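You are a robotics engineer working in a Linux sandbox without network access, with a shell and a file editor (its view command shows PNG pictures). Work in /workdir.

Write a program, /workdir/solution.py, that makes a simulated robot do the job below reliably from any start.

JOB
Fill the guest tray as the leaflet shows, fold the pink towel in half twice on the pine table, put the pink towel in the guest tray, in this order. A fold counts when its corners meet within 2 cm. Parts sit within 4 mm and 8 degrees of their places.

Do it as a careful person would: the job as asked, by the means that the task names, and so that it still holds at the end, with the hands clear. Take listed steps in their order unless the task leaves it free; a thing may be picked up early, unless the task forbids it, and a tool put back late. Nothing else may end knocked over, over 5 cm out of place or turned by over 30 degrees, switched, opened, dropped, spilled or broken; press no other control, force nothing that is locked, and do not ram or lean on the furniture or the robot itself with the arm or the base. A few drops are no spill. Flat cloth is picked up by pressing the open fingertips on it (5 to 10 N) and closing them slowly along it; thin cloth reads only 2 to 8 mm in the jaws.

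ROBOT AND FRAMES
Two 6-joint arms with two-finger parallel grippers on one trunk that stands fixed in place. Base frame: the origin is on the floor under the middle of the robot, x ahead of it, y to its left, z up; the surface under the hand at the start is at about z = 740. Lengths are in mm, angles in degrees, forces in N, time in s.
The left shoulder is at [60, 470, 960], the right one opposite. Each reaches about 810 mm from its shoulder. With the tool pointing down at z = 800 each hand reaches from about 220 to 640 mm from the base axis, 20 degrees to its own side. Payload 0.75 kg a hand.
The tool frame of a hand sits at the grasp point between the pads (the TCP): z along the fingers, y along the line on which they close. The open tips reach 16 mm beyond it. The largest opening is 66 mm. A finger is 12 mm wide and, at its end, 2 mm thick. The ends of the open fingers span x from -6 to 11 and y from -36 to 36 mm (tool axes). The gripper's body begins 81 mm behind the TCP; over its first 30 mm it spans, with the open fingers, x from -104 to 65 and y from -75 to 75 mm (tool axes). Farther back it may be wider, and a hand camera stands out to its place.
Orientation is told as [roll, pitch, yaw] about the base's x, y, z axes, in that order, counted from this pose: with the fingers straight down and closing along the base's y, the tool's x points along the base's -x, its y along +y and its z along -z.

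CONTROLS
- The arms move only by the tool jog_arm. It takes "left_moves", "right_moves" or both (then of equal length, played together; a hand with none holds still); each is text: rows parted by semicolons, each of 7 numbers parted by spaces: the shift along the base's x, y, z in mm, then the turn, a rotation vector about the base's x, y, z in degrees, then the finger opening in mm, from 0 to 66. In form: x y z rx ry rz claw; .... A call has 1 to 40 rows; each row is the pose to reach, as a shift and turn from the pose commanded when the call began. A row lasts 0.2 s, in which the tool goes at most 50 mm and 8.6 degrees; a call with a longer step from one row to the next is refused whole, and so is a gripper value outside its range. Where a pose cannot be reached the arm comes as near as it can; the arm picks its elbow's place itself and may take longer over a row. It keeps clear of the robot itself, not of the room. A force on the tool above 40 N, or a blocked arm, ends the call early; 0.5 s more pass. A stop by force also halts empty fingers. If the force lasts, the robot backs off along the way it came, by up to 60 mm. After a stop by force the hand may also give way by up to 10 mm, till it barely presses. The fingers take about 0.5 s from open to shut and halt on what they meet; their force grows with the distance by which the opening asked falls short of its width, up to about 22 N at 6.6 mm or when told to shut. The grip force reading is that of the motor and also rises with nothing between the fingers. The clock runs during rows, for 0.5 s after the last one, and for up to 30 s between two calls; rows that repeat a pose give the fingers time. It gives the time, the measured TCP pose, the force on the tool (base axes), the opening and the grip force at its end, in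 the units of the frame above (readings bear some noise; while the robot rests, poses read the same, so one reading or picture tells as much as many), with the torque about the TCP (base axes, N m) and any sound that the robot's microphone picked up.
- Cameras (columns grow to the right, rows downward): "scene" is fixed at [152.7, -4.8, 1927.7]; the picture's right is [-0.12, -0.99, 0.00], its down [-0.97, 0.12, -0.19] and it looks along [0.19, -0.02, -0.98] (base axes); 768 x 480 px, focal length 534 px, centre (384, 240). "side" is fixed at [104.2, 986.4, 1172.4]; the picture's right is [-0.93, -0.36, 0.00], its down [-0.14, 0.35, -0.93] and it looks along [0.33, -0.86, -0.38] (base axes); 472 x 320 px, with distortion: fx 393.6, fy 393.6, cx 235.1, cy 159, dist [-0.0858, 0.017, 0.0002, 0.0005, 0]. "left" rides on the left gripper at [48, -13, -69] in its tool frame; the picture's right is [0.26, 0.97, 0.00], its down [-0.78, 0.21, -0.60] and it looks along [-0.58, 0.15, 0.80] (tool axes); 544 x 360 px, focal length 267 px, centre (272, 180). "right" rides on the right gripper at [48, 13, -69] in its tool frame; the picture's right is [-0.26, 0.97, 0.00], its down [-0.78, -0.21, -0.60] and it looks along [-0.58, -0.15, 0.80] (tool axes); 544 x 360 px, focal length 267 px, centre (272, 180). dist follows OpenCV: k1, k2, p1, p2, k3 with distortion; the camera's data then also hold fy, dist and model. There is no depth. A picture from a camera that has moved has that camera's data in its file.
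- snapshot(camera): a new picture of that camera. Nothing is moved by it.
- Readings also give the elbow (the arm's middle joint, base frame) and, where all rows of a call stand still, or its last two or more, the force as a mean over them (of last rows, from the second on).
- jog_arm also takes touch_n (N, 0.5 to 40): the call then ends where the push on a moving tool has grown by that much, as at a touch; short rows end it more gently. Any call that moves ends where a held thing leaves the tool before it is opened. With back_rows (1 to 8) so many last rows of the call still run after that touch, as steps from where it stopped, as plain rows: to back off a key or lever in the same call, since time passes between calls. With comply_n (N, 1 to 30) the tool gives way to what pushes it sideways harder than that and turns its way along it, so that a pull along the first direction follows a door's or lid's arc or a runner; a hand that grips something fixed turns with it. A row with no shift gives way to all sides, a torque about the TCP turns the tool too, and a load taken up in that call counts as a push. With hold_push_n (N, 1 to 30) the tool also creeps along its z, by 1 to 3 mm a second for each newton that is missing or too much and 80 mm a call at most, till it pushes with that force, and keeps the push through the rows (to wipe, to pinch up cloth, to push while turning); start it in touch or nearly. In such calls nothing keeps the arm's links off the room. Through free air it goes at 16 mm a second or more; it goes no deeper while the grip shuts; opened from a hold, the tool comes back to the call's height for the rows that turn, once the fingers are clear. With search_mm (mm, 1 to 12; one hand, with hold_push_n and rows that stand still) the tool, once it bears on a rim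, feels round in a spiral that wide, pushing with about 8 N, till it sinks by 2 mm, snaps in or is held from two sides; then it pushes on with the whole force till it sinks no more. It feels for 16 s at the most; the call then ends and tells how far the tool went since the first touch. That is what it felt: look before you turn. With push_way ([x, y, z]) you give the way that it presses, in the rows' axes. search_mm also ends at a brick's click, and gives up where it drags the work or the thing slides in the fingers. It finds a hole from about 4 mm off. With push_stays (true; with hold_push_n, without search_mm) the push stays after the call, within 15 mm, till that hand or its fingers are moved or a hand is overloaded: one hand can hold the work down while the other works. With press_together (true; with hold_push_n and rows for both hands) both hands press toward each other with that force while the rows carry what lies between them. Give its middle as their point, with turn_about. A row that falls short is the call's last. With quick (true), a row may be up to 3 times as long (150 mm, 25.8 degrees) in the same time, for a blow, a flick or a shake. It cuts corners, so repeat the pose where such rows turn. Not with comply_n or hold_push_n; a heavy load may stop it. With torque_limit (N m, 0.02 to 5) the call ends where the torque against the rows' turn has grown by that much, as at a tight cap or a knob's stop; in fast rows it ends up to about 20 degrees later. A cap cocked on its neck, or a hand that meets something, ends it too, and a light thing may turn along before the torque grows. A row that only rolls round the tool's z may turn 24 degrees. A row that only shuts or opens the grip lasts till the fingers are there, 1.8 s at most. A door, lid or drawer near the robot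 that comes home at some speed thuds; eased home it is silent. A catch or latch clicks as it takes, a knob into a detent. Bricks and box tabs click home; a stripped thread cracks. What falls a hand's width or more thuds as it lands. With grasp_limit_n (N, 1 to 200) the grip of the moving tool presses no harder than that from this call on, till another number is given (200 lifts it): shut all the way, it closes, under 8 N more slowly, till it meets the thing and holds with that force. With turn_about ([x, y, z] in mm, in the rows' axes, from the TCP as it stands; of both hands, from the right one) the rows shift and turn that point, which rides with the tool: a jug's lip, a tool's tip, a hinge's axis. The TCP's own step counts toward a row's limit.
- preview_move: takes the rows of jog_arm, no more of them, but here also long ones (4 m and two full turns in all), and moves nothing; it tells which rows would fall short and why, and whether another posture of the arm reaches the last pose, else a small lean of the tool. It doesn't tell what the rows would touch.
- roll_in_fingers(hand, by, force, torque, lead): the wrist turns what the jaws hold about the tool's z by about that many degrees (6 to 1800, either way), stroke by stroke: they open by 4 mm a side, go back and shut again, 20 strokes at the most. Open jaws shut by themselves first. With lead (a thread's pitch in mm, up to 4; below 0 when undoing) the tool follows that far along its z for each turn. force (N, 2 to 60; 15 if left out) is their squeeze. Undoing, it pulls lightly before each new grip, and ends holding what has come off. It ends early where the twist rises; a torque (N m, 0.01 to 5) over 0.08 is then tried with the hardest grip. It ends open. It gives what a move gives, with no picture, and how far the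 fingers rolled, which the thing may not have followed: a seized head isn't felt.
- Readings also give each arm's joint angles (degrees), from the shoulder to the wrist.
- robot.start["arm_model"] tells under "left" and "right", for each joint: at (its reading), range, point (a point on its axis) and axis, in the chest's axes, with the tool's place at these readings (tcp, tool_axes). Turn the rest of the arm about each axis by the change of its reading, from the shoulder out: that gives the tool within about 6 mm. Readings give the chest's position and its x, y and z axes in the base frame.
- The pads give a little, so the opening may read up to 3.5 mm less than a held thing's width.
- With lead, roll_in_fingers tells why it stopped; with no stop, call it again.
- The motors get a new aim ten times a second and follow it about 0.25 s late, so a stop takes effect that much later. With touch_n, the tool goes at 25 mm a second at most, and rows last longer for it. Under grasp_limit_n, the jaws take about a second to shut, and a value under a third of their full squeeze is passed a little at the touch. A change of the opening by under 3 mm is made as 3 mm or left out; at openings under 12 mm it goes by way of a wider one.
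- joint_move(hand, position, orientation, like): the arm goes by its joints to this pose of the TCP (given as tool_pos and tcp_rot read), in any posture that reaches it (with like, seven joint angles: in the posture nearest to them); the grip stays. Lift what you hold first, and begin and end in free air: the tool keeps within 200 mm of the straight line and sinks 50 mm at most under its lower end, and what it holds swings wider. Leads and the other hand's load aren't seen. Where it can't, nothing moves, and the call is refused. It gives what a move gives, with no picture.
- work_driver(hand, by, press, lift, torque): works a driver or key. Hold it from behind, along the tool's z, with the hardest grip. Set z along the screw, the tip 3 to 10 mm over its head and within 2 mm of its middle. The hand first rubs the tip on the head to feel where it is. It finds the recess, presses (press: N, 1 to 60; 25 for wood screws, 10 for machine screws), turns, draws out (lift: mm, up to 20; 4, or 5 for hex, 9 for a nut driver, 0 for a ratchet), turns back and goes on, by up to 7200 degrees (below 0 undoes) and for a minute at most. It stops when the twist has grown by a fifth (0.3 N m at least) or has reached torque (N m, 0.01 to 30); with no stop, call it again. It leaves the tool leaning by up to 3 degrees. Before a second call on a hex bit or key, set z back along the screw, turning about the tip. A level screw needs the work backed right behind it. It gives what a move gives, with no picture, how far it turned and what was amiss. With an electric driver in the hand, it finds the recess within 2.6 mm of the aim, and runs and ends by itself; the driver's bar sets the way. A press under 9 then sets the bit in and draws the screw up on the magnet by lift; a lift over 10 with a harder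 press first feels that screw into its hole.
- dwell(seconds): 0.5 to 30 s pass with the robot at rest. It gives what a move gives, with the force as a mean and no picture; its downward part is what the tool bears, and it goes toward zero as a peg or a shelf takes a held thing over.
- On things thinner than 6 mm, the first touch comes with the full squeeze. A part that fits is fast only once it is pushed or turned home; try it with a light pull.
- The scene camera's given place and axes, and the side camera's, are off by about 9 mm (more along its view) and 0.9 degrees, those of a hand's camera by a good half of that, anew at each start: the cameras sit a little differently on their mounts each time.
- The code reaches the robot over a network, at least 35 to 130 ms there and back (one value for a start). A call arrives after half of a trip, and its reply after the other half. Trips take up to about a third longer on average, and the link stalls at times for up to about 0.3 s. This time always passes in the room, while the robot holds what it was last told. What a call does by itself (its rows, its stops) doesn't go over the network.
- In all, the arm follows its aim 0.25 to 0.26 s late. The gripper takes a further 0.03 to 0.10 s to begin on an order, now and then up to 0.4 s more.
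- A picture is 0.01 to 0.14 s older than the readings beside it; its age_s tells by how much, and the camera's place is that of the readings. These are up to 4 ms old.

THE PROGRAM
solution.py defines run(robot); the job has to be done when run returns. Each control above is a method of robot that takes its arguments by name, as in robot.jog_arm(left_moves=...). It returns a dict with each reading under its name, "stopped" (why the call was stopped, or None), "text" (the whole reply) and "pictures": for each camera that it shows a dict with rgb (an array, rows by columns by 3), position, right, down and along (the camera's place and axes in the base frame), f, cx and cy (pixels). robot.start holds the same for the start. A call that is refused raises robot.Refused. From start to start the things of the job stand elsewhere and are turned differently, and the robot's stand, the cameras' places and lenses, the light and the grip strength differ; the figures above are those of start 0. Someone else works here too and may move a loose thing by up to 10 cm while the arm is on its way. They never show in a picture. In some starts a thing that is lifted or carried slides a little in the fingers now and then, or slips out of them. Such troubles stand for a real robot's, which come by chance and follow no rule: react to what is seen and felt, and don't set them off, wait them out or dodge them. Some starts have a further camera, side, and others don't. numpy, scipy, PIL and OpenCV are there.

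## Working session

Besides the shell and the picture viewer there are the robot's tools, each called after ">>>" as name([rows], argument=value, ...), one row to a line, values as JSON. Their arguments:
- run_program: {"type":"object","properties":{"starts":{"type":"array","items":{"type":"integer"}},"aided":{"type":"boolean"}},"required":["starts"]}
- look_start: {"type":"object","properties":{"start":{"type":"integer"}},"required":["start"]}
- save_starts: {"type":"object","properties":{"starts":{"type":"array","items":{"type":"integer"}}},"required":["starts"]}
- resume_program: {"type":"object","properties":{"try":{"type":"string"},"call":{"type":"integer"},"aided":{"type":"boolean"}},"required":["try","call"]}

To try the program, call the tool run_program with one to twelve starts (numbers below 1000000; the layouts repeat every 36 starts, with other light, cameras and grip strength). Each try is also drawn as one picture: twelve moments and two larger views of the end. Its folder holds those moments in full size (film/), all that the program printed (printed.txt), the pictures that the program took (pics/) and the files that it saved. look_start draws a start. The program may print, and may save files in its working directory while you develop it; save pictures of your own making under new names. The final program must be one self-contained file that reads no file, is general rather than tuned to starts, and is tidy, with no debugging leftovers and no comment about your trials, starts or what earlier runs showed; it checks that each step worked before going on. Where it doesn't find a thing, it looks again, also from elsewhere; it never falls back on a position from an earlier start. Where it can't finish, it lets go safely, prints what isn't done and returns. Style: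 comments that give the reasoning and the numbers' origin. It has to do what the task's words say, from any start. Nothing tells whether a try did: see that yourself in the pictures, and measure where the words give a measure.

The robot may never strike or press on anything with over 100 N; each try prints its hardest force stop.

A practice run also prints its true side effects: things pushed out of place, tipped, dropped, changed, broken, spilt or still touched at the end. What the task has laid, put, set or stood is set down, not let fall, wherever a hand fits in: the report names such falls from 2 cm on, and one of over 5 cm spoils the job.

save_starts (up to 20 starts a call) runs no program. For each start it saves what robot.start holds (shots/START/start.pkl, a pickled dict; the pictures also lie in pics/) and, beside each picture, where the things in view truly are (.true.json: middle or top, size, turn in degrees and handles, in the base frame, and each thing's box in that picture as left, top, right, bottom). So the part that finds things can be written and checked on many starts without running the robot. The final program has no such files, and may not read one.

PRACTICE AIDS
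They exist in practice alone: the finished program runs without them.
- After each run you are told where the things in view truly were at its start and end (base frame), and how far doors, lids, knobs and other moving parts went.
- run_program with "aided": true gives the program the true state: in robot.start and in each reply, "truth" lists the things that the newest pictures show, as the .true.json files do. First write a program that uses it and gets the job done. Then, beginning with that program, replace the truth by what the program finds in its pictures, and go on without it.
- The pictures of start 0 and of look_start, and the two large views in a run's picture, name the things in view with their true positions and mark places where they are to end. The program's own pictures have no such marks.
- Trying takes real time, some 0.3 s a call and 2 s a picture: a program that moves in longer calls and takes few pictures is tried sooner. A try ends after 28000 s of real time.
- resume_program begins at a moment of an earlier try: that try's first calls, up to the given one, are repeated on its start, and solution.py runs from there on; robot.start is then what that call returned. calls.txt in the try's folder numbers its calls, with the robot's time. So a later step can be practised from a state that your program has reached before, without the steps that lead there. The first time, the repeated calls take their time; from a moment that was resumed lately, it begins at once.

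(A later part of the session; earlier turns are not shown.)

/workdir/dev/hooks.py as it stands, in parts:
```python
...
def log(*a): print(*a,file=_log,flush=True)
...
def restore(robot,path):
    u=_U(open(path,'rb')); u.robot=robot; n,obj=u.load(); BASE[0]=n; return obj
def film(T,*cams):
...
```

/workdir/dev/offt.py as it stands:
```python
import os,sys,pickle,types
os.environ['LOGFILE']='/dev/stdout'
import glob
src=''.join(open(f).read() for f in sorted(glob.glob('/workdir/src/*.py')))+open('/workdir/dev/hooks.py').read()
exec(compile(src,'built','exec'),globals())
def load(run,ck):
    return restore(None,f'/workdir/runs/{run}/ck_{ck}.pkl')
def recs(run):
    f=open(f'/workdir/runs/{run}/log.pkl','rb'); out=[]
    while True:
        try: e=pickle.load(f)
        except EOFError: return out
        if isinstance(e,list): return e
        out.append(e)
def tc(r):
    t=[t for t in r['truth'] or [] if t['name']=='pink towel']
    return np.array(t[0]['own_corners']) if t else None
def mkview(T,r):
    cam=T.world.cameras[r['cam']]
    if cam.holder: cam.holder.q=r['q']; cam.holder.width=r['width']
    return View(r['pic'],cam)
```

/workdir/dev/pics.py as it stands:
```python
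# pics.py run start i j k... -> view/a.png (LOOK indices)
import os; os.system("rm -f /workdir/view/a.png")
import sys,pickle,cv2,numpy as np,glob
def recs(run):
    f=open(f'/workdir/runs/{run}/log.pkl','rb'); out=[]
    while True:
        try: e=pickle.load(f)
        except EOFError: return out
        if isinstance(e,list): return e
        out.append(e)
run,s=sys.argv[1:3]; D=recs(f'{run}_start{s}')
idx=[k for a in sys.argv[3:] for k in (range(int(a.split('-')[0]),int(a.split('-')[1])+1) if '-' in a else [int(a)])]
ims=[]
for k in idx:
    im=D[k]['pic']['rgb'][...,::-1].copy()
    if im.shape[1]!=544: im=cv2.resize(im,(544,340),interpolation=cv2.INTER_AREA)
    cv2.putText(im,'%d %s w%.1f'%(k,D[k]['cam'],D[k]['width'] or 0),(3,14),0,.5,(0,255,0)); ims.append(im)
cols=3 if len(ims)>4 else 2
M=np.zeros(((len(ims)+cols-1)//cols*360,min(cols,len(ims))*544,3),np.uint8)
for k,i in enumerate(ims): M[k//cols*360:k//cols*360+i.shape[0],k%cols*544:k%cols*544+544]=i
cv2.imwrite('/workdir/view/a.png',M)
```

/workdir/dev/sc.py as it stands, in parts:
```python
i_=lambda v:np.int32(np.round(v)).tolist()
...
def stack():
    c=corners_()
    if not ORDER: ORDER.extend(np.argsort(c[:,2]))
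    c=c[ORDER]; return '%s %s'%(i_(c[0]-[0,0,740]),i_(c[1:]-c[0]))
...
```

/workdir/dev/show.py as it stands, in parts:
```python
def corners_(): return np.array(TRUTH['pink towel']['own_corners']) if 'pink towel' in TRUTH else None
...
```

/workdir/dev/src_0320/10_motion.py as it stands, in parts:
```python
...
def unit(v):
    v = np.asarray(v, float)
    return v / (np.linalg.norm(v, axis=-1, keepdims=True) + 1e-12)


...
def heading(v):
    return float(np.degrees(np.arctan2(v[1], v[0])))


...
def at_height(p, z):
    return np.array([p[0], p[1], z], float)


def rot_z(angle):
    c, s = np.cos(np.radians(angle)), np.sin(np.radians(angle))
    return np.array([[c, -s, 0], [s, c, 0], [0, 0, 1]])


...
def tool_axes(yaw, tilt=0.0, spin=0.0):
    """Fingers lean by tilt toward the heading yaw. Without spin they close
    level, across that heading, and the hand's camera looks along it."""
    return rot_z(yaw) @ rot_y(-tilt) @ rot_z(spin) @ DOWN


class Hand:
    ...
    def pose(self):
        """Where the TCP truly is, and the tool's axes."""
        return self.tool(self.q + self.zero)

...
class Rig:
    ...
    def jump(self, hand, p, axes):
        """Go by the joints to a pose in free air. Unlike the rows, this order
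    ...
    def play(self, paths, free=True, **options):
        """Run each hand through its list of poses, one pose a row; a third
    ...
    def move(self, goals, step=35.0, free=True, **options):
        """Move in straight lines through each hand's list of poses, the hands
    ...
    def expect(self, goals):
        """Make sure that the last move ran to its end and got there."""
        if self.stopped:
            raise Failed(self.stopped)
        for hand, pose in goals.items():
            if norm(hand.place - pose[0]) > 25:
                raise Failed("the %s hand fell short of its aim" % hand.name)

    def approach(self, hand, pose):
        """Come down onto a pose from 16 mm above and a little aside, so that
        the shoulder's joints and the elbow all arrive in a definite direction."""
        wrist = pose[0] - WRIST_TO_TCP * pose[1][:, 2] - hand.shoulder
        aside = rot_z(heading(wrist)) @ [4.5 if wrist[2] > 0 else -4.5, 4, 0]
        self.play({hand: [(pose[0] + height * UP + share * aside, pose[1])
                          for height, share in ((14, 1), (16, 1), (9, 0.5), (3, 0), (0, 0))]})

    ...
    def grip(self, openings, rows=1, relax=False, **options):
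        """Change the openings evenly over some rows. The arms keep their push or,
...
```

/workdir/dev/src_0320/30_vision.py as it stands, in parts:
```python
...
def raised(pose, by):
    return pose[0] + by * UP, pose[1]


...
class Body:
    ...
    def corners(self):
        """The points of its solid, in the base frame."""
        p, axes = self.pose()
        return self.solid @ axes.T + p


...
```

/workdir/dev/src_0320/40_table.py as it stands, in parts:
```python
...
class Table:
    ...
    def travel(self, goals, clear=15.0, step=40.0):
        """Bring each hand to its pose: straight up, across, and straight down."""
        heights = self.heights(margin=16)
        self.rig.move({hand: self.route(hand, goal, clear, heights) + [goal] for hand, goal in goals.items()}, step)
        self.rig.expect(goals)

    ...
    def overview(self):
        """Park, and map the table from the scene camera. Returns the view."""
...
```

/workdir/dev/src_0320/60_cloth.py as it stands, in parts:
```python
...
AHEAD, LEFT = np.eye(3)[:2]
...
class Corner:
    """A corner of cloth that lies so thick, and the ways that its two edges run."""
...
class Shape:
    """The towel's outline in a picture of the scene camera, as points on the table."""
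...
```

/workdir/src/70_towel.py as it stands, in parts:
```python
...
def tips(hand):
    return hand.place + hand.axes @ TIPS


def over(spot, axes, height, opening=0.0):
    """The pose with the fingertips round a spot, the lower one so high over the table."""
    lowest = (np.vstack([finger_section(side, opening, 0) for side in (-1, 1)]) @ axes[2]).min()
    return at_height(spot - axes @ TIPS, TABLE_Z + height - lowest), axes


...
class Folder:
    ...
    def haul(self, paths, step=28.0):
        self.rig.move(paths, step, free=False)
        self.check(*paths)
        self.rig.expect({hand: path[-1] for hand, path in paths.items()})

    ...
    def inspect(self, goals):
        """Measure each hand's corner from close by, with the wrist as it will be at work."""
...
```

```bash
cd /workdir; cat src/60_cloth.py src/40_table.py; cat dev/hooks.py dev/show.py dev/main.py dev/sc.py dev/exp18.py dev/exp23.py dev/build.sh
```

```text
# --------------------------------------------------------------------------
# The towel in pictures
# --------------------------------------------------------------------------

LENGTH, WIDTH, LAYER = 432.0, 272.0, 6.0     # of the towel, measured lying flat
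DIAGONAL = np.hypot(LENGTH, WIDTH)
AHEAD, LEFT = np.eye(3)[:2]


def level(v):
    return unit(np.asarray(v) * [1, 1, 0])


class Corner:
    """A corner of cloth that lies so thick, and the ways that its two edges run."""

    def __init__(self, place, edges, thickness):
        self.place, self.edges, self.thickness = place, np.array(edges), thickness

    @property
    def inward(self):
        return unit(self.edges.sum(0))

    def beside(self, edge, distance):
        """The point so far along one of its edges, and the way into the cloth there."""
        along, other = self.edges[edge], self.edges[1 - edge]
        return self.place + distance * along, unit(other - along * (along @ other))

    def edge_offsets(self, view, points, outward, reach):
        """How far outside each point the pink ends, and whether that is clear to see."""
        line = np.arange(-reach - 6, reach + 6.1, 0.5)
        # An edge shows its foot to an eye outside it, and else its top.
        height = 1 if (view.pose()[0] - self.place) @ outward > 0 else self.thickness
        uv = view.project(points[:, None] + line[:, None] * outward + height * UP)
        pink = sample(view.likeness("pink"), uv)
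        # The thin shadow along an edge is as dark as the robot, but not as wide.
        thin = 5 if view.hand else 2
        robot = grown(~grown(~grown(view.likeness("robot"), 1), thin), thin)
        bare = (1 - pink) * (sample(np.float32(robot), uv) < 0.5)
        pink, bare = (ndimage.uniform_filter1d(v * view.within(uv, 0), 10) for v in (pink, bare))
        fall = pink[:, :-10] * bare[:, 10:]
        weight = np.maximum(fall - 0.7 * fall.max(1, keepdims=True), 1e-9)
        return weight @ line[5:-5] / weight.sum(1), fall.max(1) > 0.4

    def fit(self, view, reach, lengths=(90, 90)):
        """Fit a line to so much of each edge, and move to where they cross. A curled
        tip is thus taken as if it lay flat. Returns how many edges were found."""
        lines, count = [], 0
        for edge, other, length in zip(self.edges, self.edges[::-1], lengths):
            outward = unit(edge * (edge @ other) - other)
            along = np.arange(10, length + 1, 2.0)
            offsets, found = self.edge_offsets(view, self.place + along[:, None] * edge, outward, reach)
            terms, line = np.stack([np.ones(len(along)), along], 1), np.zeros(2)
            if found.sum() >= 8:
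                line[0] = np.median(offsets[found])
                for noise in (6, 4, 2, 1.5, 1.5):
                    weights = found / (1 + ((offsets - terms @ line) / noise) ** 2)
                    # A short piece tells little of the slope, so that is drawn toward the old one.
                    line = np.linalg.solve(terms.T @ (weights[:, None] * terms) + np.diag([0, 400]), terms.T @ (weights * offsets))
                good = (found & (np.abs(offsets - terms @ line) < 2.5)).sum() >= max(8, 0.6 * found.sum())
                line, count = line * good, count + good
            lines.append((self.place + line[0] * outward, unit(edge + line[1] * outward)))
        (a, u), (b, v) = lines
        self.place, self.edges = a + u * np.cross(b - a, v)[2] / np.cross(u, v)[2], np.array([u, v])
        return count


class Shape:
    """The towel's outline in a picture of the scene camera, as points on the table."""

    def __init__(self, view):
        self.view = view
        pink = np.uint8(cv2.resize(view.likeness("pink"), None, fx=3, fy=3) > 0.5)
        pink = cv2.morphologyEx(pink, cv2.MORPH_OPEN, np.ones((7, 7)))
        outlines = [view.hit((contour[:, 0] - 1) / 3, TABLE_Z + LAYER / 2) * [1, 1, 0] + TABLE_Z * UP
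                    for contour in cv2.findContours(pink, cv2.RETR_EXTERNAL, cv2.CHAIN_APPROX_NONE)[0]]
        areas = [cv2.contourArea(np.float32(points[:, :2])) * (150 < points[:, 0].mean() < 950) for points in outlines]
        if max(areas, default=0) < 4000:
            raise Failed("the towel is not to be seen")
        self.outline, self.area = outlines[np.argmax(areas)], max(areas)

    def tip(self, way):
        """The outline's farthest point in a direction, and the way into the cloth from there."""
        reach = self.outline @ way
        k = reach.argmax()
        points = np.roll(self.outline, -k, axis=0)
        beyond = np.nonzero(np.linalg.norm(points - points[0], axis=1) > 45)[0]
        chord = level(points[beyond[0]] - points[beyond[-1]])
        inward = np.cross(UP, chord)
        inward *= -np.sign(inward @ way)
        near = np.vstack([points[:beyond[0]], points[beyond[-1]:]])
        depth = near @ inward
        return near[depth < depth.min() + 3].mean(0), inward

    def seam(self, start, way):
        """How plainly the edge of one layer on another runs on from here, about that way."""
        shade, plainest = np.log(self.view.planes[1]), 0.0
        for turn in range(-20, 21, 2):
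            line = start + 1.5 * LAYER * UP + np.arange(16, 86, 2)[:, None, None] * (rot_z(turn) @ way)
            profile = np.median(sample(shade, self.view.project(line + np.arange(-12, 13)[:, None] * (rot_z(turn + 90) @ way))), axis=0)
            plainest = max(plainest, np.abs(profile[4:-4] - (profile[:-8] + profile[8:]) / 2).max())
        return plainest

    def uppermost(self, apexes):
        """Of two overlapping triangles, the upper one's edge runs on from the notch
        between their apexes. Returns the keys of those that may be on top."""
        ends = np.array(list(apexes.values()))
        i, j = sorted(np.linalg.norm(self.outline - end, axis=1).argmin() for end in ends)
        arc = self.outline[i:j + 1] if j - i < len(self.outline) / 2 else np.vstack([self.outline[j:], self.outline[:i]])
        depths = np.abs(np.cross(arc - ends[0], unit(ends[1] - ends[0]))[:, 2])
        if not 100 < norm(ends[1] - ends[0]) < 300 or depths.max() < 10:
            return list(apexes)
        notch = arc[depths.argmax()]
        log('  seams',[round(1000*self.seam(notch, unit(notch - a))) for a in apexes.values()])
        return [max(apexes, key=lambda key: self.seam(notch, unit(notch - apexes[key])))]

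    def has(self, corner, reach=30):
        """Fit a corner that is known to within `reach`, and tell whether the cloth fills it."""
        corner.fit(self.view, reach)
        fitted = corner.fit(self.view, 12) == 2 and abs(corner.edges[0] @ corner.edges[1]) < 0.4
        # Blur and curl round a corner off by up to 10 mm; a dog-ear takes more.
        corner.gap = np.linalg.norm(self.outline - corner.place, axis=1).min()
        return fitted and np.linalg.norm(self.outline - corner.place, axis=1).min() < 13

    def corners(self, thickness):
        """The corners of the rectangle round it, each fitted to its own edges: near right,
        far right, far left and near left. One that the cloth does not fill is None."""
        box = cv2.boxPoints(cv2.minAreaRect(np.float32(self.outline[:, :2])))
        box = np.array([at_height(p, TABLE_Z) for p in sorted(box, key=lambda p: heading(p - box.mean(0)))])
        corners = [Corner(box[k], [unit(box[j] - box[k]) for j in (k - 1, (k + 1) % 4)], thickness) for k in range(4)]
        return [corner if self.has(corner) else None for corner in corners]


# --------------------------------------------------------------------------
# The table: what stands on it, and how the hands get about above it
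# --------------------------------------------------------------------------

CELL = 4.0
CORNER = np.array([120.0, -800.0])       # of the map, whose rows run along x
GROUND = np.stack(np.meshgrid(CORNER[0] + CELL * np.arange(200), CORNER[1] + CELL * np.arange(400), [TABLE_Z],
                              indexing="ij"), -1)[:, :, 0]
HEAP_HEIGHT, LEAFLET_HEIGHT = 65.0, 270.0


def cells(points):
    """The map's (row, column) under each point."""
    return tuple(np.clip(((points[..., :2] - CORNER) / CELL).round().astype(int), 0, np.array(GROUND.shape[:2]) - 1).T)


def hull_mask(rows, columns):
    mask = np.zeros(GROUND.shape[:2], np.uint8)
    return cv2.fillConvexPoly(mask, cv2.convexHull(np.stack([columns, rows], 1).astype(np.int32)), 1) > 0


def gripper_points(hand, width):
    """Points all over the gripper, in tool axes: the fingers, the underside
    of the body as the robot's description gives it, and the camera."""
    fingers = [finger_section(side, width, back) for side in (-1, 1) for back in (0, 8, 16, 25, 35, 50, 65, 80, 97)]
    body = [[x, y, -81] for x in np.linspace(-104, 65, 12) for y in np.linspace(-75, 75, 11) if abs(y) < 35 or abs(x) < 45]
    camera = np.array(list(itertools.product((-16, 0, 16), repeat=3))) + [54, -14 * hand.side, -74]
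    return np.vstack(fingers + [body, camera, ring(-120, 55)[::2], ring(-160, 50)[::2]])


class Table:
    """Keeps a map of heights and moves the hands clear of it."""

    def __init__(self, robot):
        self.rig = Rig(robot)
        self.world = World(self.rig)
        self.things = self.world.things
        self.tray = self.things["guest tray"]
        self.top = self.towel = self.leaflet = np.zeros(GROUND.shape[:2], bool)

    def heights(self, without=(), margin=8.0, heap=HEAP_HEIGHT):
        """The height of what is in the way at each cell, widened by a margin."""
        heights = np.maximum(self.towel * heap, self.leaflet * LEAFLET_HEIGHT)
        for thing in self.things.values():
            if thing.local is not None and thing not in without and not thing.holder:
                own = hull_mask(*cells(thing.corners())) * (thing.corners()[:, 2].max() - TABLE_Z)
                for middle, half in (BOARD, TOWEL_BAY) if thing is self.tray else ():
                    own[hull_mask(*cells((ring(0, *half, 1) + middle) @ thing.local[1].T + thing.place))] = middle[2]
                heights = np.maximum(heights, own)
        size = 2 * int(margin / CELL) + 1
        return TABLE_Z + cv2.dilate(heights, cv2.getStructuringElement(cv2.MORPH_ELLIPSE, (size, size)))

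    def bulk(self, hand):
        """The gripper and what it holds, as points in tool axes."""
        held = [thing.solid @ thing.local[1].T + thing.local[0] for thing in self.things.values() if thing.holder is hand]
        return np.vstack([gripper_points(hand, hand.width)] + held)

    @staticmethod
    def clearance(points, pose, heights):
        points = points @ pose[1].T + pose[0]
        return (points[:, 2] - heights[cells(points)]).min()

    def route(self, hand, goal, clear, heights):
        """Three poses on one level that lead to over the goal. The level is as
        low as is safe, and a load goes round tall things, so that it falls least if it slips."""
        points, start = self.bulk(hand), hand.pose()
        half = hand.between(start, goal, 0.5)

        def through(via):
            poses = [blend(a, b, t) for a, b in ((start, via), (via, goal)) for t in np.linspace(0, 1, 25)]
            level = max(pose[0][2] + clear - self.clearance(points, pose, heights) for pose in poses)
            poses = [raised(pose, max(0, level - pose[0][2])) for pose in poses]
            awkward = sum(not hand.can_pass(*pose) for pose in poses[2:-2:3])
            return level + 0.1 * (norm(via[0] - start[0]) + norm(goal[0] - via[0])) + 1000 * awkward, [poses[0], poses[25], poses[-1]]

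        routes = [through(half)]
        if routes[0][0] > 1500 or any(thing.holder is hand for thing in self.things.values()):
            spots = GROUND[::10, ::10][ndimage.binary_erosion(self.top, iterations=8)[::10, ::10]] + (half[0][2] - TABLE_Z) * UP
            routes += [through((spot, half[1])) for spot in spots
                       if norm(spot - half[0]) < 0.6 * norm(goal[0] - start[0]) and hand.can_reach(spot, half[1])]
        return min(routes, key=lambda route: route[0])[1]

    def travel(self, goals, clear=15.0, step=40.0):
        """Bring each hand to its pose: straight up, across, and straight down."""
        heights = self.heights(margin=16)
        self.rig.move({hand: self.route(hand, goal, clear, heights) + [goal] for hand, goal in goals.items()}, step)
        self.rig.expect(goals)

    def park(self, *hands):
        """Beside the shoulders, where the arms hide nothing from the scene camera."""
        goals = {hand: (np.array([230, 630 * hand.side, 1020.0]), tool_axes(20 * hand.side))
                 for hand in hands or self.rig.hands}
        away = {hand: goal for hand, goal in goals.items() if norm(hand.place - goal[0]) > 40}
        if away:
            heights = self.heights(margin=16)
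            self.rig.move({hand: self.route(hand, goal, 40, heights) + [goal] for hand, goal in away.items()}, 48)
        for hand, goal in goals.items():
            if not hand.in_step or norm(hand.place - goal[0]) > 40 or abs(hand.q[3]) > 90:
                self.rig.jump(hand, *goal)

    def overview(self):
        """Park, and map the table from the scene camera. Returns the view."""
        self.park()
        view = self.world.look("scene")
        uv = view.project(GROUND)
        wood, pink, white = ((sample(view.likeness(colour), uv) > 0.5) & view.within(uv, 0) for colour in ("wood", "pink", "white"))
        self.top = hull_mask(*np.nonzero(blobs(ndimage.binary_opening(wood, iterations=3))[0]))
        self.towel = np.any(blobs(ndimage.binary_opening(pink, iterations=2), 100) + [np.zeros_like(pink)], axis=0)
        # The leaflet is the one white thing on the table of over 100 square centimetres.
        sheets = blobs(ndimage.binary_opening(white & ndimage.binary_erosion(self.top, iterations=3)), 10000 / CELL ** 2)
        self.leaflet = hull_mask(*np.nonzero(sheets[0])) if sheets else np.zeros_like(white)
        return view

    def look_pose(self, hand, target, tool, distance):
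        """A pose with these tool axes from which the target shows just beyond the fingertips."""
        eye, axes = self.world.cameras[hand.name].local
        return target - tool @ (eye + distance * axes @ unit([0, -0.3, 1])), tool

    def follow(self, view, thing, near=None):
        """Fit a thing where it was, or else find it where it has got to. To the
        scene camera a bottle is 14 px wide, so its colour in the old place will do."""
        if thing.local is not None and (self.world.fit(view, thing) or not view.hand and view.shows(thing)):
            return True
        return self.world.find(view, thing, near)

    def search(self, thing):
        """Look for a thing with the hands' cameras: where it was, then all over the table."""
        spots = [np.array([x, y, TABLE_Z]) for y in range(-500, 501, 250) for x in (400, 640)]
        if thing.local is not None:
            spots = [thing.place] + sorted(spots, key=lambda spot: norm(spot - thing.place))
        for spot in spots:
            hand = self.rig.left if spot[1] > 0 else self.rig.right
            self.park(*(other for other in self.rig.hands if other is not hand))
            self.travel({hand: self.look_pose(hand, spot, tool_axes(hand.bearing(spot), 10), 340)}, 50)
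            if self.follow(self.world.look(hand.name), thing):
                return
        raise Failed("the %s is not to be seen" % thing.name)

    def survey(self):
        """Find the things, then let each hand look at them from several sides,
        which tells the filter the arm's errors."""
        rig, world = self.rig, self.world
        for hand in rig.hands:
            rig.jump(hand, at_height(hand.place, max(hand.place[2], 1020)), hand.axes)
        view = self.overview()
        for thing in self.things.values():
            world.find(view, thing)
        for thing in (self.tray, self.things["tumbler"]):
            if thing.local is None:
                self.search(thing)
        parts = [thing.place for thing in self.things.values() if thing is not self.tray and thing.local is not None]
        targets = {rig.left: np.mean(parts, axis=0), rig.right: self.tray.place}
        with_fingers = set()
        for turn, tilt, distance in ((0, 0, 360), (55, 12, 340), (10, -18, 300), (-55, 10, 340), (-10, 32, 330)):
            poses = {hand: self.look_pose(hand, target, tool_axes(hand.bearing(target) + turn * hand.side, tilt), distance)
                     for hand, target in targets.items()}
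            self.travel(poses, 50)
            for hand in rig.hands:
                view = world.look(hand.name)
                if hand not in with_fingers and world.find_fingers(view):
                    with_fingers.add(hand)
                for thing in self.things.values():
                    if thing.local is not None:
                        world.fit(view, thing, least=0.35)
        if len(with_fingers) < 2:
            raise Failed("a hand's camera does not show its fingers")

# ---- dev hooks
import pickle, time, traceback, os
np.set_printoptions(linewidth=200,suppress=True,precision=1)
_log=open(os.environ.get('LOGFILE','log.txt'),'w')
def log(*a): print(*a,file=_log,flush=True)
def truth(r,name='pink towel'):
    for t in r.get('truth',[]):
        if t['name']==name and 'top' not in t: return t
class _Rec(list):
    f=None
    def append(s,e):
        if 'LOGFILE' not in os.environ:
            s.f=s.f or open('log.pkl','wb'); pickle.dump(e,s.f); s.f.flush()
        list.append(s,None)
REC=_Rec(); TRUTH={}; CALLS=[]
class Recorder:
    def __init__(s,robot): s.r=robot; s.start=robot.start; s.Refused=robot.Refused; CALLS.append(('start',{},robot.start))
    def __getattr__(s,n):
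        def f(**k):
            r=getattr(s.r,n)(**k); CALLS.append((n,k,{a:b for a,b in r.items() if a!='pictures'}))
            for t in r.get('truth') or []:
                if 'top' not in t: TRUTH[t['name']]=t
            if r.get('stopped'): log('STOP',r['stopped'])
            return r
        return f
def _rec_look(self,name):
    r=self.rig.robot.snapshot(camera=name); h=self.cameras[name].holder
    REC.append(dict(cam=name,pic=r['pictures'][name],q=h and h.q.copy(),width=h and h.width,truth=r.get('truth'),time=getattr(self.rig,'time',0)))
    log('LOOK',len(REC)-1,name,'t=%.1f'%getattr(self.rig,'time',0),'call',len(CALLS)-1)
    return self.take_in(name,r['pictures'][name])
World.look=_rec_look
def err(t):
    T=TRUTH.get(t.name)
    if T is None or t.local is None: return ''
    p,A=t.pose(); c=p+A[:,2]*t.solid[:,2].max()/2
    return 'err %s%s tilt %.1f/%s'%(c-T['centre'],' yaw %.1f'%wrap(t.yaw-T['yaw']-90,180) if 'soap' in t.name or 'tray' in t.name else '',np.degrees(np.arccos(min(1,A[2,2]))),T.get('tilt'))
_fit=World.fit; ONFIT=[]
def _log_fit(self,view,thing,*a,**k):
    self.last=None; ok=_fit(self,view,thing,*a,**k); L=self.last
    if L: log('   fit',thing.name,ok,'%d/%d/%d chi %.1f sd %.2f'%(L['good'].sum(),L['shown'].sum(),len(L['good']),L['chi'],L['misfit'][L['good']].std() if L['good'].any() else 9),err(thing) if ok else '')
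    for f in ONFIT: f(self,view,thing,ok,L)
    return ok
World.fit=_log_fit
def guarded(main):
    def run(robot):
        try: main(Recorder(robot))
        except Failed as e: print('FAILED',e); log('FAILED',e)
        except Exception as e: log(traceback.format_exc()); print('CRASH',repr(e)[:200])
        finally:
            if 'LOGFILE' not in os.environ: pickle.dump(CALLS,open('calls.pkl','wb'))
    return run
# checkpoints for resume_program
class _P(pickle.Pickler):
    def persistent_id(s,o):
        if isinstance(o,Recorder): return ('robot','')
        if isinstance(o,type) and globals().get(o.__name__) is o and o.__module__==Table.__module__: return ('class',o.__name__)
class _U(pickle.Unpickler):
    def persistent_load(s,p): return s.robot if p[0]=='robot' else globals()[p[1]]
BASE=[0]
def checkpoint(name,obj):
    n=BASE[0]+len(CALLS)-1; log('CHECKPOINT',name,'call',n,'t',obj.rig.time)
    if 'LOGFILE' not in os.environ:
        with open('ck_%s.pkl'%name,'wb') as f: _P(f).dump((n,obj))
def restore(robot,path):
    u=_U(open(path,'rb')); u.robot=robot; n,obj=u.load(); BASE[0]=n; return obj
def film(T,*cams):
    for c in cams:
        if c=='side' and not getattr(T,'side',True): continue
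        try: r=T.rig.robot.snapshot(camera=c)
        except T.rig.robot.Refused: T.side=False; continue
        h=T.world.cameras[c].holder if c!='side' else None
        REC.append(dict(cam=c,pic=r['pictures'][c],q=h and h.q.copy(),width=h and h.width,truth=r.get('truth'),time=T.rig.time))
    t=TRUTH.get('pink towel'); L,R=T.rig.hands
    log('FILM',len(REC)-1,'t%.0f'%T.rig.time,t and (np.int32(t['own_corners']).tolist(),t['lies_open']),'L',L.place.round(),L.width,'R',R.place.round(),R.width)
    return t and np.array(t['own_corners'])
def corners_(): return np.array(TRUTH['pink towel']['own_corners']) if 'pink towel' in TRUTH else None
def cerr(corner):
    c=corners_()
    if c is None: return ''
    d=corner.place-c; d=d[np.linalg.norm(d[:,:2],axis=1)<35]
    return 'err %s'%np.int32(d.round()).tolist()
def show(T,n):
    if 'pink towel' in TRUTH and not n.startswith(('STEP','strung','tri')): film(T,'scene')
    c=corners_(); t=''
    if c is not None:
        D=np.linalg.norm((c[:,None]-c)[...,:2],axis=2); o=np.argsort(c[:,2]+1e3*(c[:,1]>c[:,1].min()+120)); c=c[o]
        t='open %.2f '%TRUTH['pink towel']['lies_open']
        if D.max()<70: t+='stack %s %s max %.0f'%(np.int32(c[0]).tolist(),np.int32(c[1:]-c[0]).tolist(),D.max())
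        elif np.sort(D,1)[:,1].max()<60: t+='pairs %s %s'%(np.int32(c[1]-c[0]).tolist(),np.int32(c[3]-c[2]).tolist())
        else: t+=str(np.int32(c).tolist())
    log(n,'t%.0f'%T.rig.time,t,[h.width for h in T.rig.hands])
LIMIT=1250
_step=Folder.step
def _lim(self,shape):
    if self.rig.time>LIMIT and self.folds==0 and shape.area<0.7*LENGTH*WIDTH: raise RuntimeError('time')
    _step(self,shape)
Folder.step=_lim
@guarded
def run(robot):
    T=Table(robot); T.side='side' in robot.start['pictures']
    T.survey(); F=Filler(T); F.fill(); checkpoint('filled',T); log('FILLED',T.rig.time)
    Folder(T).work(); show(T,'DONE'); F.fill(); print('done',T.rig.time)
i_=lambda v:np.int32(np.round(v)).tolist()
ORDER=[]
def stack():
    c=corners_()
    if not ORDER: ORDER.extend(np.argsort(c[:,2]))
    c=c[ORDER]; return '%s %s'%(i_(c[0]-[0,0,740]),i_(c[1:]-c[0]))
def cycle(F,lean=50,W=66,depth=30,amp=10,adv=2.0,push=3,aside=55,laylean=15,lat=8):
    T,rig=F.table,F.rig; R=rig.right
    shape=Shape(T.overview()); c=shape.corners(24)[0]
    if c is None:
        p=corners_(); c=Corner(at_height([p[:,0].min()-3,p[:,1].min()-3],740),[LEFT,AHEAD],24)
    log('TRIAL',dict(lean=lean,W=W,depth=depth,amp=amp,adv=adv,push=push),stack())
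    edge,inward=c.beside(1,aside); side=np.cross(UP,inward)
    off=W/2*np.cos(np.radians(lean))
    axes,laying=F.plan(R,Stance(edge+off*inward,inward,(lean,lean-3,lean-6),opening=W),Stance(edge+depth*inward,inward,(laylean,),height=22))
    F.mishaps=1
    try: F.inspect({R:(c,tool_axes(heading(inward)+90*np.sign(heading(axes[:,1])-heading(inward)))if 0 else laying)})
    except Failed: pass
    edge,inward=c.beside(1,aside)
    ds=np.arange(-10,depth+.1,adv); k=np.arange(len(ds))[::-1]*lat
    sway=amp*2/np.pi*np.arcsin(np.sin(np.pi/2*k/max(amp,1e-3)))
    P=[(*over(edge+(d+off)*inward+s*side,axes,1,W),W) for d,s in zip(ds,sway)]
    T.travel({R:(*raised(P[0],45),W)},20); rig.approach(R,raised(P[0],3))
    rig.play({R:P[:1]*4+P},False,hold_push_n=push,push_way=[0,0,-1]); rig.expect({})
    t=tips(R)-off*inward-edge; film(T,'right'); a=stack()
    rig.grip({R:0},5); w=R.width; film(T,'right'); rig.jump(R,*raised(R.pose(),30))
    log('  in',i_([t@inward,t@side,(tips(R))[2]-770]),a,'w',w,R.width)
    start=tips(R); spot=at_height(edge+(depth+0)*inward,740)
    F.haul({R:[over(start+30*inward,laying,120),over(start+110*inward,laying,250),over(spot+205*inward,laying,255)]},20)
    film(T,'right'); h=stack()
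    F.haul({R:[over(spot+al*inward,laying,z) for al,z in ((200,205),(50,70),(0,35),(0,17))]},20); w=R.width
    rig.grip({R:R.width+18},2)
    rig.move({R:[(R.place-25*inward+22*UP,R.axes),(R.place-30*inward+80*UP,R.axes)]},10); film(T,'scene')
    log('  hang',h,'w',w,'->',stack())
def cycle2(F,pin=32,W=56,end=40,dz=20,force=5,laylean=15,brisk=True,h=20):
    T,rig=F.table,F.rig; H=rig.left
    shape=Shape(T.overview()); o=shape.outline; box=cv2.boxPoints(cv2.minAreaRect(np.float32(o[:,:2]))); box=np.array([at_height(p,740) for p in box]); box=box[np.argsort(box[:,1])]
    edge=box[2:].mean(0); inward=level(box[:2].mean(0)-edge); edge=edge+2*inward
    log('TRIAL',dict(pin=pin,W=W,end=end,dz=dz,laylean=laylean,brisk=brisk),stack(),'fold',i_(edge))
    l0=np.degrees(np.arcsin(dz/W))
    first,last,laying=F.plan(H,Stance(edge+5*inward,inward,(l0,),opening=W),Stance(edge+20*inward,inward,(end,),opening=30),Stance(edge+pin*inward,inward,(laylean,),height=22))
    stroke=[blend((edge,first),(edge,last),t)[1] for t in np.linspace(0,1,7)**1.5]
    F.pinch({H:(edge,inward,[(a,dz/abs(a[2,1])) for a in stroke])},pin,force); film(T,'left')
    start=tips(H); spot=at_height(start,740); w0=H.width
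    F.haul({H:[over(start+30*inward,laying,120),over(start+110*inward,laying,240),over(spot+190*inward,laying,245)]},20)
    rig.robot.dwell(seconds=1); film(T,'left'); hg=stack()
    if brisk:
        rig.play({H:[over(spot+al*inward,laying,z) for al,z in ((135,200),(80,150),(40,110),(15,80))]},False,quick=True)
        F.haul({H:[over(spot+al*inward,laying,z) for al,z in ((-10,45),(-15,h))]},20)
    else: F.haul({H:[over(spot+al*inward,laying,z) for al,z in ((185,215),(30,70),(-10,40),(-15,h))]},20)
    w=H.width; ld=stack()
    F.release({H:-inward}); film(T,'scene')
    log('  hang',hg,'w',w0,w,'\n  laid',ld,'->',stack())
@guarded
def run(robot):
    F=restore(robot,'/workdir/runs/032_start29/ck_flat.pkl'); T=F.table; T.side=False; log('RESUMED 0'); F.folds=F.mishaps=0
    for F.rounds in range(4):
        shape=Shape(T.overview()); F.centre=shape.outline.mean(0)
        if F.folds==3 or F.rounds>F.folds: break
        Folder.spread=lambda f,s:None
        F.step(shape)
    show(T,'DONE')
@guarded
def run(robot):
    F=restore(robot,'/workdir/runs/047_start29/ck_packet.pkl'); T=F.table; T.side=False; log('RESUMED 0')
    for k in (dict(),dict(),dict(pin=42,W=62)): cycle2(F,**k)
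#!/bin/bash
# build.sh [dev files appended after hooks]
cd /workdir; if [ $# -gt 0 ]; then cat src/*.py dev/hooks.py dev/show.py "$@" > solution.py; else cat src/*.py > solution.py; fi; python3 -m py_compile solution.py
```

View /workdir/view/a.png

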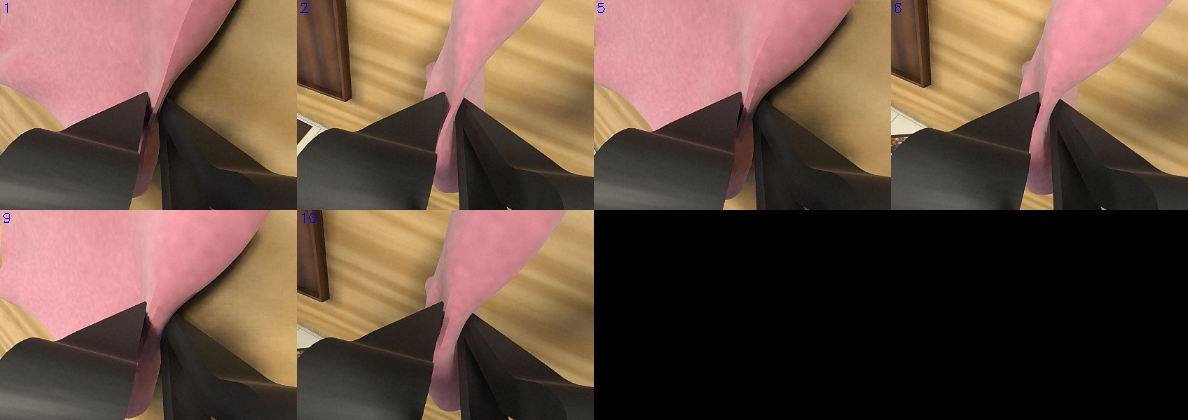

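```bash
cd /workdir; cat dev/trace.py; grep -v '^   fit' runs/048_start29/log.txt | cut -c1-220 | head -40; python3 dev/trace.py runs/048_start29 1-30
```

```text
import pickle,sys,numpy as np
C=pickle.load(open('/workdir/runs/%s/calls.pkl'%sys.argv[1],'rb')); a,b=map(int,sys.argv[2].split('-'))
for n,(name,k,r) in list(enumerate(C))[a:b]:
    if name=='snapshot': continue
    t=[t for t in r.get('truth') or [] if t['name']=='pink towel']
    print(n,name[:5],'t%.1f'%r['time'],'L',np.int32(r['left_tool_pos']).tolist(),r['left_width'],'R',np.int32(r['right_tool_pos']).tolist(),r['right_width'],t and (np.int32(t[0]['own_corners'])-[0,0,740]).tolist(),'SHORT' if 'out of reach' in r['text'] else '')
RESUMED 0
LOOK 0 scene t=753.6 call 1
TRIAL {'pin': 32, 'W': 56, 'end': 40, 'dz': 20, 'laylean': 15, 'brisk': True} [323, 0, 3] [[-7, -2, 5], [1, -8, 13], [8, 2, 21]] fold [392, 210, 740]
  plan left cost 2 [(21, [28, 31, 113, 37, 31, -4]), (40, [22, 35, 116, 75, 38, -45]), (15, [34, 33, 107, 23, 33, 14])]
  closed [(8.4, 20, 10)]
FILM 1 t770 ([[324, 0, 743], [317, -2, 748], [326, -8, 757], [331, 7, 764]], 0.25) L [387. 203. 775.] 7.9 R [ 227. -631. 1022.] 43.6
FILM 2 t775 ([[312, 15, 773], [321, 7, 773], [340, -11, 774], [324, -18, 802]], 0.07) L [ 383.    7. 1001.] 7.9 R [ 227. -631. 1022.] 43.6
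FILM 3 t783 ([[310, 25, 743], [318, 15, 746], [336, 4, 754], [323, 21, 764]], 0.27) L [388. 261. 837.] 44.2 R [ 227. -631. 1022.] 43.6
  hang [312, 15, 33] [[9, -8, 0], [28, -26, 1], [12, -33, 29]] w 7.9 7.9 
  laid [310, 25, 3] [[8, -10, 3], [26, -21, 11], [13, -3, 21]] -> [310, 25, 3] [[8, -10, 3], [26, -21, 11], [13, -4, 21]]
LOOK 4 scene t=786.1 call 17
TRIAL {'pin': 32, 'W': 56, 'end': 40, 'dz': 20, 'laylean': 15, 'brisk': True} [310, 25, 3] [[8, -10, 3], [26, -21, 11], [13, -4, 21]] fold [377, 233, 740]
  plan left cost 3 [(21, [27, 28, 119, 42, 27, -7]), (40, [20, 32, 123, 82, 36, -52]), (15, [33, 30, 113, 25, 29, 14])]
  closed [(8.5, 20, 11)]
FILM 5 t797 ([[313, 29, 743], [320, 19, 746], [339, 11, 755], [326, 29, 764]], 0.27) L [374. 226. 778.] 8.2 R [ 227. -632. 1022.] 43.6
FILM 6 t802 ([[307, 36, 781], [314, 25, 781], [335, 7, 779], [322, 1, 803]], 0.08) L [ 383.   33. 1001.] 8.2 R [ 227. -632. 1022.] 43.6
FILM 7 t810 ([[298, 55, 743], [306, 43, 746], [326, 34, 754], [313, 52, 764]], 0.28) L [371. 283. 842.] 44.2 R [ 227. -632. 1022.] 43.6
  hang [307, 36, 41] [[7, -11, 0], [28, -29, -2], [15, -35, 22]] w 8.2 8.2 
  laid [298, 55, 3] [[8, -11, 3], [28, -21, 11], [15, -3, 21]] -> [298, 55, 3] [[8, -12, 3], [28, -21, 11], [15, -3, 21]]
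LOOK 8 scene t=813.3 call 33
TRIAL {'pin': 42, 'W': 62, 'end': 40, 'dz': 20, 'laylean': 15, 'brisk': True} [298, 55, 3] [[8, -12, 3], [28, -21, 11], [15, -3, 21]] fold [370, 263, 740]
  plan left cost 2 [(19, [24, 26, 123, 39, 27, -9]), (40, [15, 31, 126, 80, 38, -55]), (15, [31, 28, 117, 27, 28, 9])]
  closed [(9.8, 31, 8)]
FILM 9 t825 ([[299, 54, 743], [308, 43, 746], [329, 34, 754], [315, 52, 764]], 0.27) L [365. 245. 776.] 9.2 R [ 228. -632. 1022.] 43.6
FILM 10 t830 ([[300, 61, 782], [309, 49, 782], [328, 29, 781], [317, 22, 803]], 0.07) L [371.  51. 999.] 9.3 R [ 228. -632. 1022.] 43.6
FILM 11 t838 ([[288, 73, 743], [298, 63, 747], [318, 54, 755], [307, 73, 764]], 0.28) L [362. 300. 841.] 43.6 R [ 228. -632. 1022.] 43.6
  hang [300, 61, 42] [[9, -12, 0], [28, -32, -1], [17, -39, 21]] w 9.2 9.2 
  laid [288, 73, 3] [[11, -10, 4], [30, -19, 12], [19, 1, 21]] -> [288, 73, 3] [[10, -10, 4], [30, -19, 12], [19, 0, 21]]Traceback (most recent call last):
  File "/workdir/dev/trace.py", line 2, in <module>
    C=pickle.load(open('/workdir/runs/%s/calls.pkl'%sys.argv[1],'rb')); a,b=map(int,sys.argv[2].split('-'))
                  ~~~~^^^^^^^^^^^^^^^^^^^^^^^^^^^^^^^^^^^^^^^^^^^^^^^
FileNotFoundError: [Errno 2] No such file or directory: '/workdir/runs/runs/048_start29/calls.pkl'
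```

```bash
cd /workdir
cat >> dev/sc.py <<'E'
def packet_corner(F,H,axes):
    T=F.table; shape=Shape(T.overview()); c=shape.corners(24)[0]
    if c is None:
        p=corners_(); c=Corner(at_height([p[:,0].min()-3,p[:,1].min()-3],740),[LEFT,AHEAD],24)
    F.mishaps=1
    try: F.inspect({H:(c,axes)})
    except Failed: pass
    return c
def cycle3(F,d=26,tilt=6,force=5,laytilt=20,h=6):
    T,rig=F.table,F.rig; H=rig.right
    c=packet_corner(F,H,tool_axes(50,15)); inward=c.inward; diag=unit(216*c.edges[0]+136*c.edges[1])
    log('TRIAL',dict(d=d,tilt=tilt,laytilt=laytilt,h=h),stack(),'corner',i_(c.place))
    axes=tool_axes(heading(inward),tilt); spot=c.place+d*inward
    P=[(*over(spot,axes,1,w),w) for w in np.linspace(66,0,12)]
    T.travel({H:(*raised(P[0],45),66)},20); rig.approach(H,raised(P[0],3))
    rig.play({H:P[:1]*5+P+P[-1:]},False,hold_push_n=force,push_way=[0,0,-1]); rig.expect({})
    w=H.width; z=tips(H)-spot; rig.jump(H,*raised(H.pose(),30)); film(T,'right'); log('  closed',w,H.width,i_(z),stack())
    start=tips(H); laying=tool_axes(heading(inward),laytilt)
    F.haul({H:[over(start+20*diag,laying,120),over(start+60*diag,tool_axes(heading(inward),30),270)]},20)
    rig.robot.dwell(seconds=1); film(T,'right','scene'); hg=stack(); w=H.width
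    R=rot_z(-heading(c.edges[0])+90); spot=np.array([345.,-10,740]); diag=R@diag; laying=R@laying
    F.haul({H:[over(spot+110*diag,R@tool_axes(heading(inward),35),270)]},20)
    rig.play({H:[over(spot+al*diag,laying,z) for al,z in ((70,190),(30,130),(0,90))]},False,quick=True)
    F.haul({H:[over(spot+al*diag,laying,z) for al,z in ((-20,45),(-25,h))]},20); film(T,'right'); ld=stack()
    rig.grip({H:60},6); film(T,'right'); rig.move({H:[raised(H.pose(),70)]},15); film(T,'scene')
    log('  hang',hg,'w',w,'\n  laid',ld,'->',stack())
E
cat > dev/exp23.py <<'E'
@guarded
def run(robot):
    F=restore(robot,'/workdir/runs/047_start29/ck_packet.pkl'); T=F.table; T.side=False; log('RESUMED 0')
    for k in (dict(),dict(d=30)): cycle3(F,**k)
E
dev/build.sh dev/sc.py dev/exp23.py; cat dev/lg.sh dev/hp.py
```

```text
#!/bin/bash
cd /workdir; d=${1:+runs/$1}; d=${d:-$(ls -d runs/* | tail -1)}; date; sed -n '/^FILLED\|^RESUMED/,$p' $d/log.txt | grep -v "^LOOK\|^FILM\|   fit\|CHECKPOINT\|  plan" | sed 's/np.float64//g; s/array//g; s/, /,/g; s/  */ /g' | cut -c1-${W:-190}
# hp.py RUNDIR cam first [scale]: hand pictures from index first on -> view/a.png
import pickle,cv2,numpy as np,sys
R=[];f=open('/workdir/%s/log.pkl'%sys.argv[1],'rb')
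while True:
    try:R.append(pickle.load(f))
    except EOFError:break
s=float(sys.argv[4]) if len(sys.argv)>4 else .7
ims=[cv2.putText(cv2.resize(r['pic']['rgb'][:300,60:484],None,fx=s,fy=s),str(n),(2,12),0,.45,(0,0,255)) for n,r in enumerate(R) if r['cam']==sys.argv[2] and n>=int(sys.argv[3])]
c=4; ims+=[ims[0]*0]*(-len(ims)%c)
cv2.imwrite('/workdir/view/a.png',np.vstack([np.hstack(ims[k:k+c]) for k in range(0,len(ims),c)])[...,::-1])
```

>>> resume_program(try="047_start29", call=475, aided=true)

```text
start 29: the program ran to its end; ended at 825 s after 41 calls; force stops 0; side effects: none; picture: runs/049_start29/film.png
truly, at the start (base frame, mm): soap dish middle [442.0, 399.0, 750.0], turned -50.0 degrees; guest soap middle [653.0, 260.0, 752.0], turned 67.0 degrees; tumbler middle [552.0, 171.0, 784.0], turned 143.0 degrees; guest lotion middle [301.0, 148.0, 780.0], turned 109.0 degrees; guest shampoo middle [532.0, 280.0, 780.0], turned 28.0 degrees; pink towel middle [470.0, 4.0, 760.0], its own corners [[352.0, 36.0, 743.0], [432.0, -59.0, 743.0], [567.0, -128.0, 744.0], [370.0, 14.0, 764.0]], 28% lying open; pine table top [615.0, -100.0, 740.0], turned -90.0 degrees; guest tray top [445.0, -338.0, 745.0], turned -90.0 degrees
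truly, at the end (base frame, mm): soap dish middle [367.0, -481.0, 755.0], turned 90.0 degrees; guest soap middle [365.0, -483.0, 761.0], turned 90.0 degrees; tumbler middle [536.0, -481.0, 789.0], turned 16.0 degrees; guest lotion middle [459.0, -460.0, 784.0], turned -36.0 degrees; guest shampoo middle [458.0, -503.0, 784.0], turned -71.0 degrees; pink towel middle [367.0, 18.0, 766.0], its own corners [[324.0, -42.0, 743.0], [316.0, -44.0, 744.0], [320.0, -61.0, 748.0], [309.0, -48.0, 765.0]], 18% lying open; pine table top [615.0, -100.0, 740.0], turned -90.0 degrees; guest tray top [445.0, -338.0, 745.0], turned -90.0 degrees; guest tray middle [445.0, -385.0, 752.0], turned -90.0 degrees
```

```bash
cd /workdir; dev/lg.sh; python3 dev/hp.py runs/049_start29 right 0; cat dev/crop.py dev/top.py
```

```text
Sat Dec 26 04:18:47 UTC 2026
RESUMED 0
 inspect right 2 [2.6 4.2 0. ] err [[-5,-7,-3],[2,-5,-8],[-6,1,-16],[-13,-9,-24]]
TRIAL {'d': 26,'tilt': 6,'laytilt': 20,'h': 6} [323,0,3] [[-7,-2,5],[1,-8,13],[8,2,21]] corner [318,-7,740]
 closed 9.8 9.8 [5,2,3] [325,-4,12] [[-9,2,5],[1,-9,10],[5,4,30]]
 hang [354,45,264] [[-9,1,2],[-1,-11,6],[-3,-6,30]] w 9.6 
 laid [321,-40,9] [[-9,1,4],[0,-9,8],[2,-3,29]] -> [321,-43,3] [[-10,-1,2],[-1,-14,9],[-11,0,28]]
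 inspect right 1 [-3.8 0.4 0. ] err [[-13,-8,-3],[-3,-7,-5],[-12,6,-12],[-2,-9,-31]]
TRIAL {'d': 30,'tilt': 6,'laytilt': 20,'h': 6} [321,-43,3] [[-10,-1,2],[-1,-14,9],[-11,1,28]] corner [308,-51,740]
 closed 11.5 11.2 [1,4,2] [314,-45,7] [[-9,0,4],[-3,-14,10],[-7,1,24]]
 hang [353,-2,264] [[-10,-1,1],[-5,-15,4],[-15,-5,21]] w 11.2 
 laid [325,-41,4] [[-9,-5,2],[-2,-16,6],[-11,-6,24]] -> [324,-42,3] [[-8,-2,1],[-4,-19,5],[-15,-6,22]]
# crop.py run start a-b : the middle of hand pictures -> view/a.png
import sys,os
exec(open('/workdir/dev/pics.py').read().split('run,s=')[0])
run,s=sys.argv[1:3]; D=recs(f'{run}_start{s}'); ims=[]
idx=[k for a in sys.argv[3:] for k in (range(int(a.split('-')[0]),int(a.split('-')[1])+1) if '-' in a else [int(a)])]
for k in idx:
    if k<len(D) and D[k]['cam'] in('left','right'):
        im=D[k]['pic']['rgb'][30:300,137:407,::-1].copy(); cv2.putText(im,'%d %s w%.1f'%(k,D[k]['cam'],D[k]['width'] or 0),(3,14),0,.5,(0,255,0)); ims.append(im)
cols=6; M=np.zeros(((len(ims)+cols-1)//cols*270,min(cols,len(ims))*270,3),np.uint8)
for k,i in enumerate(ims): M[k//cols*270:k//cols*270+270,k%cols*270:k%cols*270+270]=i
cv2.imwrite('/workdir/view/a.png',M)
# top.py run key starts... : top-down crops of the scene pictures that precede log lines beginning with key -> view/a.png
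import sys,re
exec(open('/workdir/dev/offt.py').read())
run,keys=sys.argv[1:3]; keys=tuple(keys.split(',')); S=float(os.environ.get('S',.4)); ims=[]
gx,gy=np.meshgrid(np.arange(660,200,-1/S),np.arange(560,-120,-1/S),indexing='ij'); G=np.stack([gx,gy,gx*0+743],-1)
for s in sys.argv[3:]:
    s,_,sel=s.partition(':')
    D=recs(f'{run}_start{s}'); cks=sorted(glob.glob(f'/workdir/runs/{run}_start{s}/ck_*.pkl')) or [os.environ['CK']]; T=restore(None,cks[0]); T=getattr(T,'table',T); n=None; mine=[]
    for l in open(f'/workdir/runs/{run}_start{s}/log.txt'):
        if l.startswith(('LOOK','FILM')) and D[int(l.split()[1])]['cam']=='scene': n=int(l.split()[1])
        if l.strip().startswith(keys):
            v=mkview(T,D[n]); uv=v.project(G).astype(np.float32)
            im=cv2.remap(D[n]['pic']['rgb'][...,::-1].copy(),uv[...,0],uv[...,1],cv2.INTER_CUBIC)
            c=tc(D[n])
            for k,p in enumerate(c if c is not None else []): cv2.putText(im,str(k),(int((560-p[1])*S)-4,int((660-p[0])*S)+4),0,.4,(255,0,0))
            cv2.putText(im,'%s#%d %s'%(s,n,' '.join(l.split()[:2])[:16]),(2,11),0,.4,(0,0,0)); mine.append(im)
    ims+=eval('mine[%s]'%sel.replace('-',':')) if sel else mine
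    del D
cols=int(1640//ims[0].shape[1]); h,w=ims[0].shape[:2]
M=np.zeros(((len(ims)+cols-1)//cols*h,min(cols,len(ims))*w,3),np.uint8)
for k,i in enumerate(ims): M[k//cols*h:k//cols*h+h,k%cols*w:k%cols*w+w]=i
cv2.imwrite('/workdir/view/a.png',M); print(len(ims))
```

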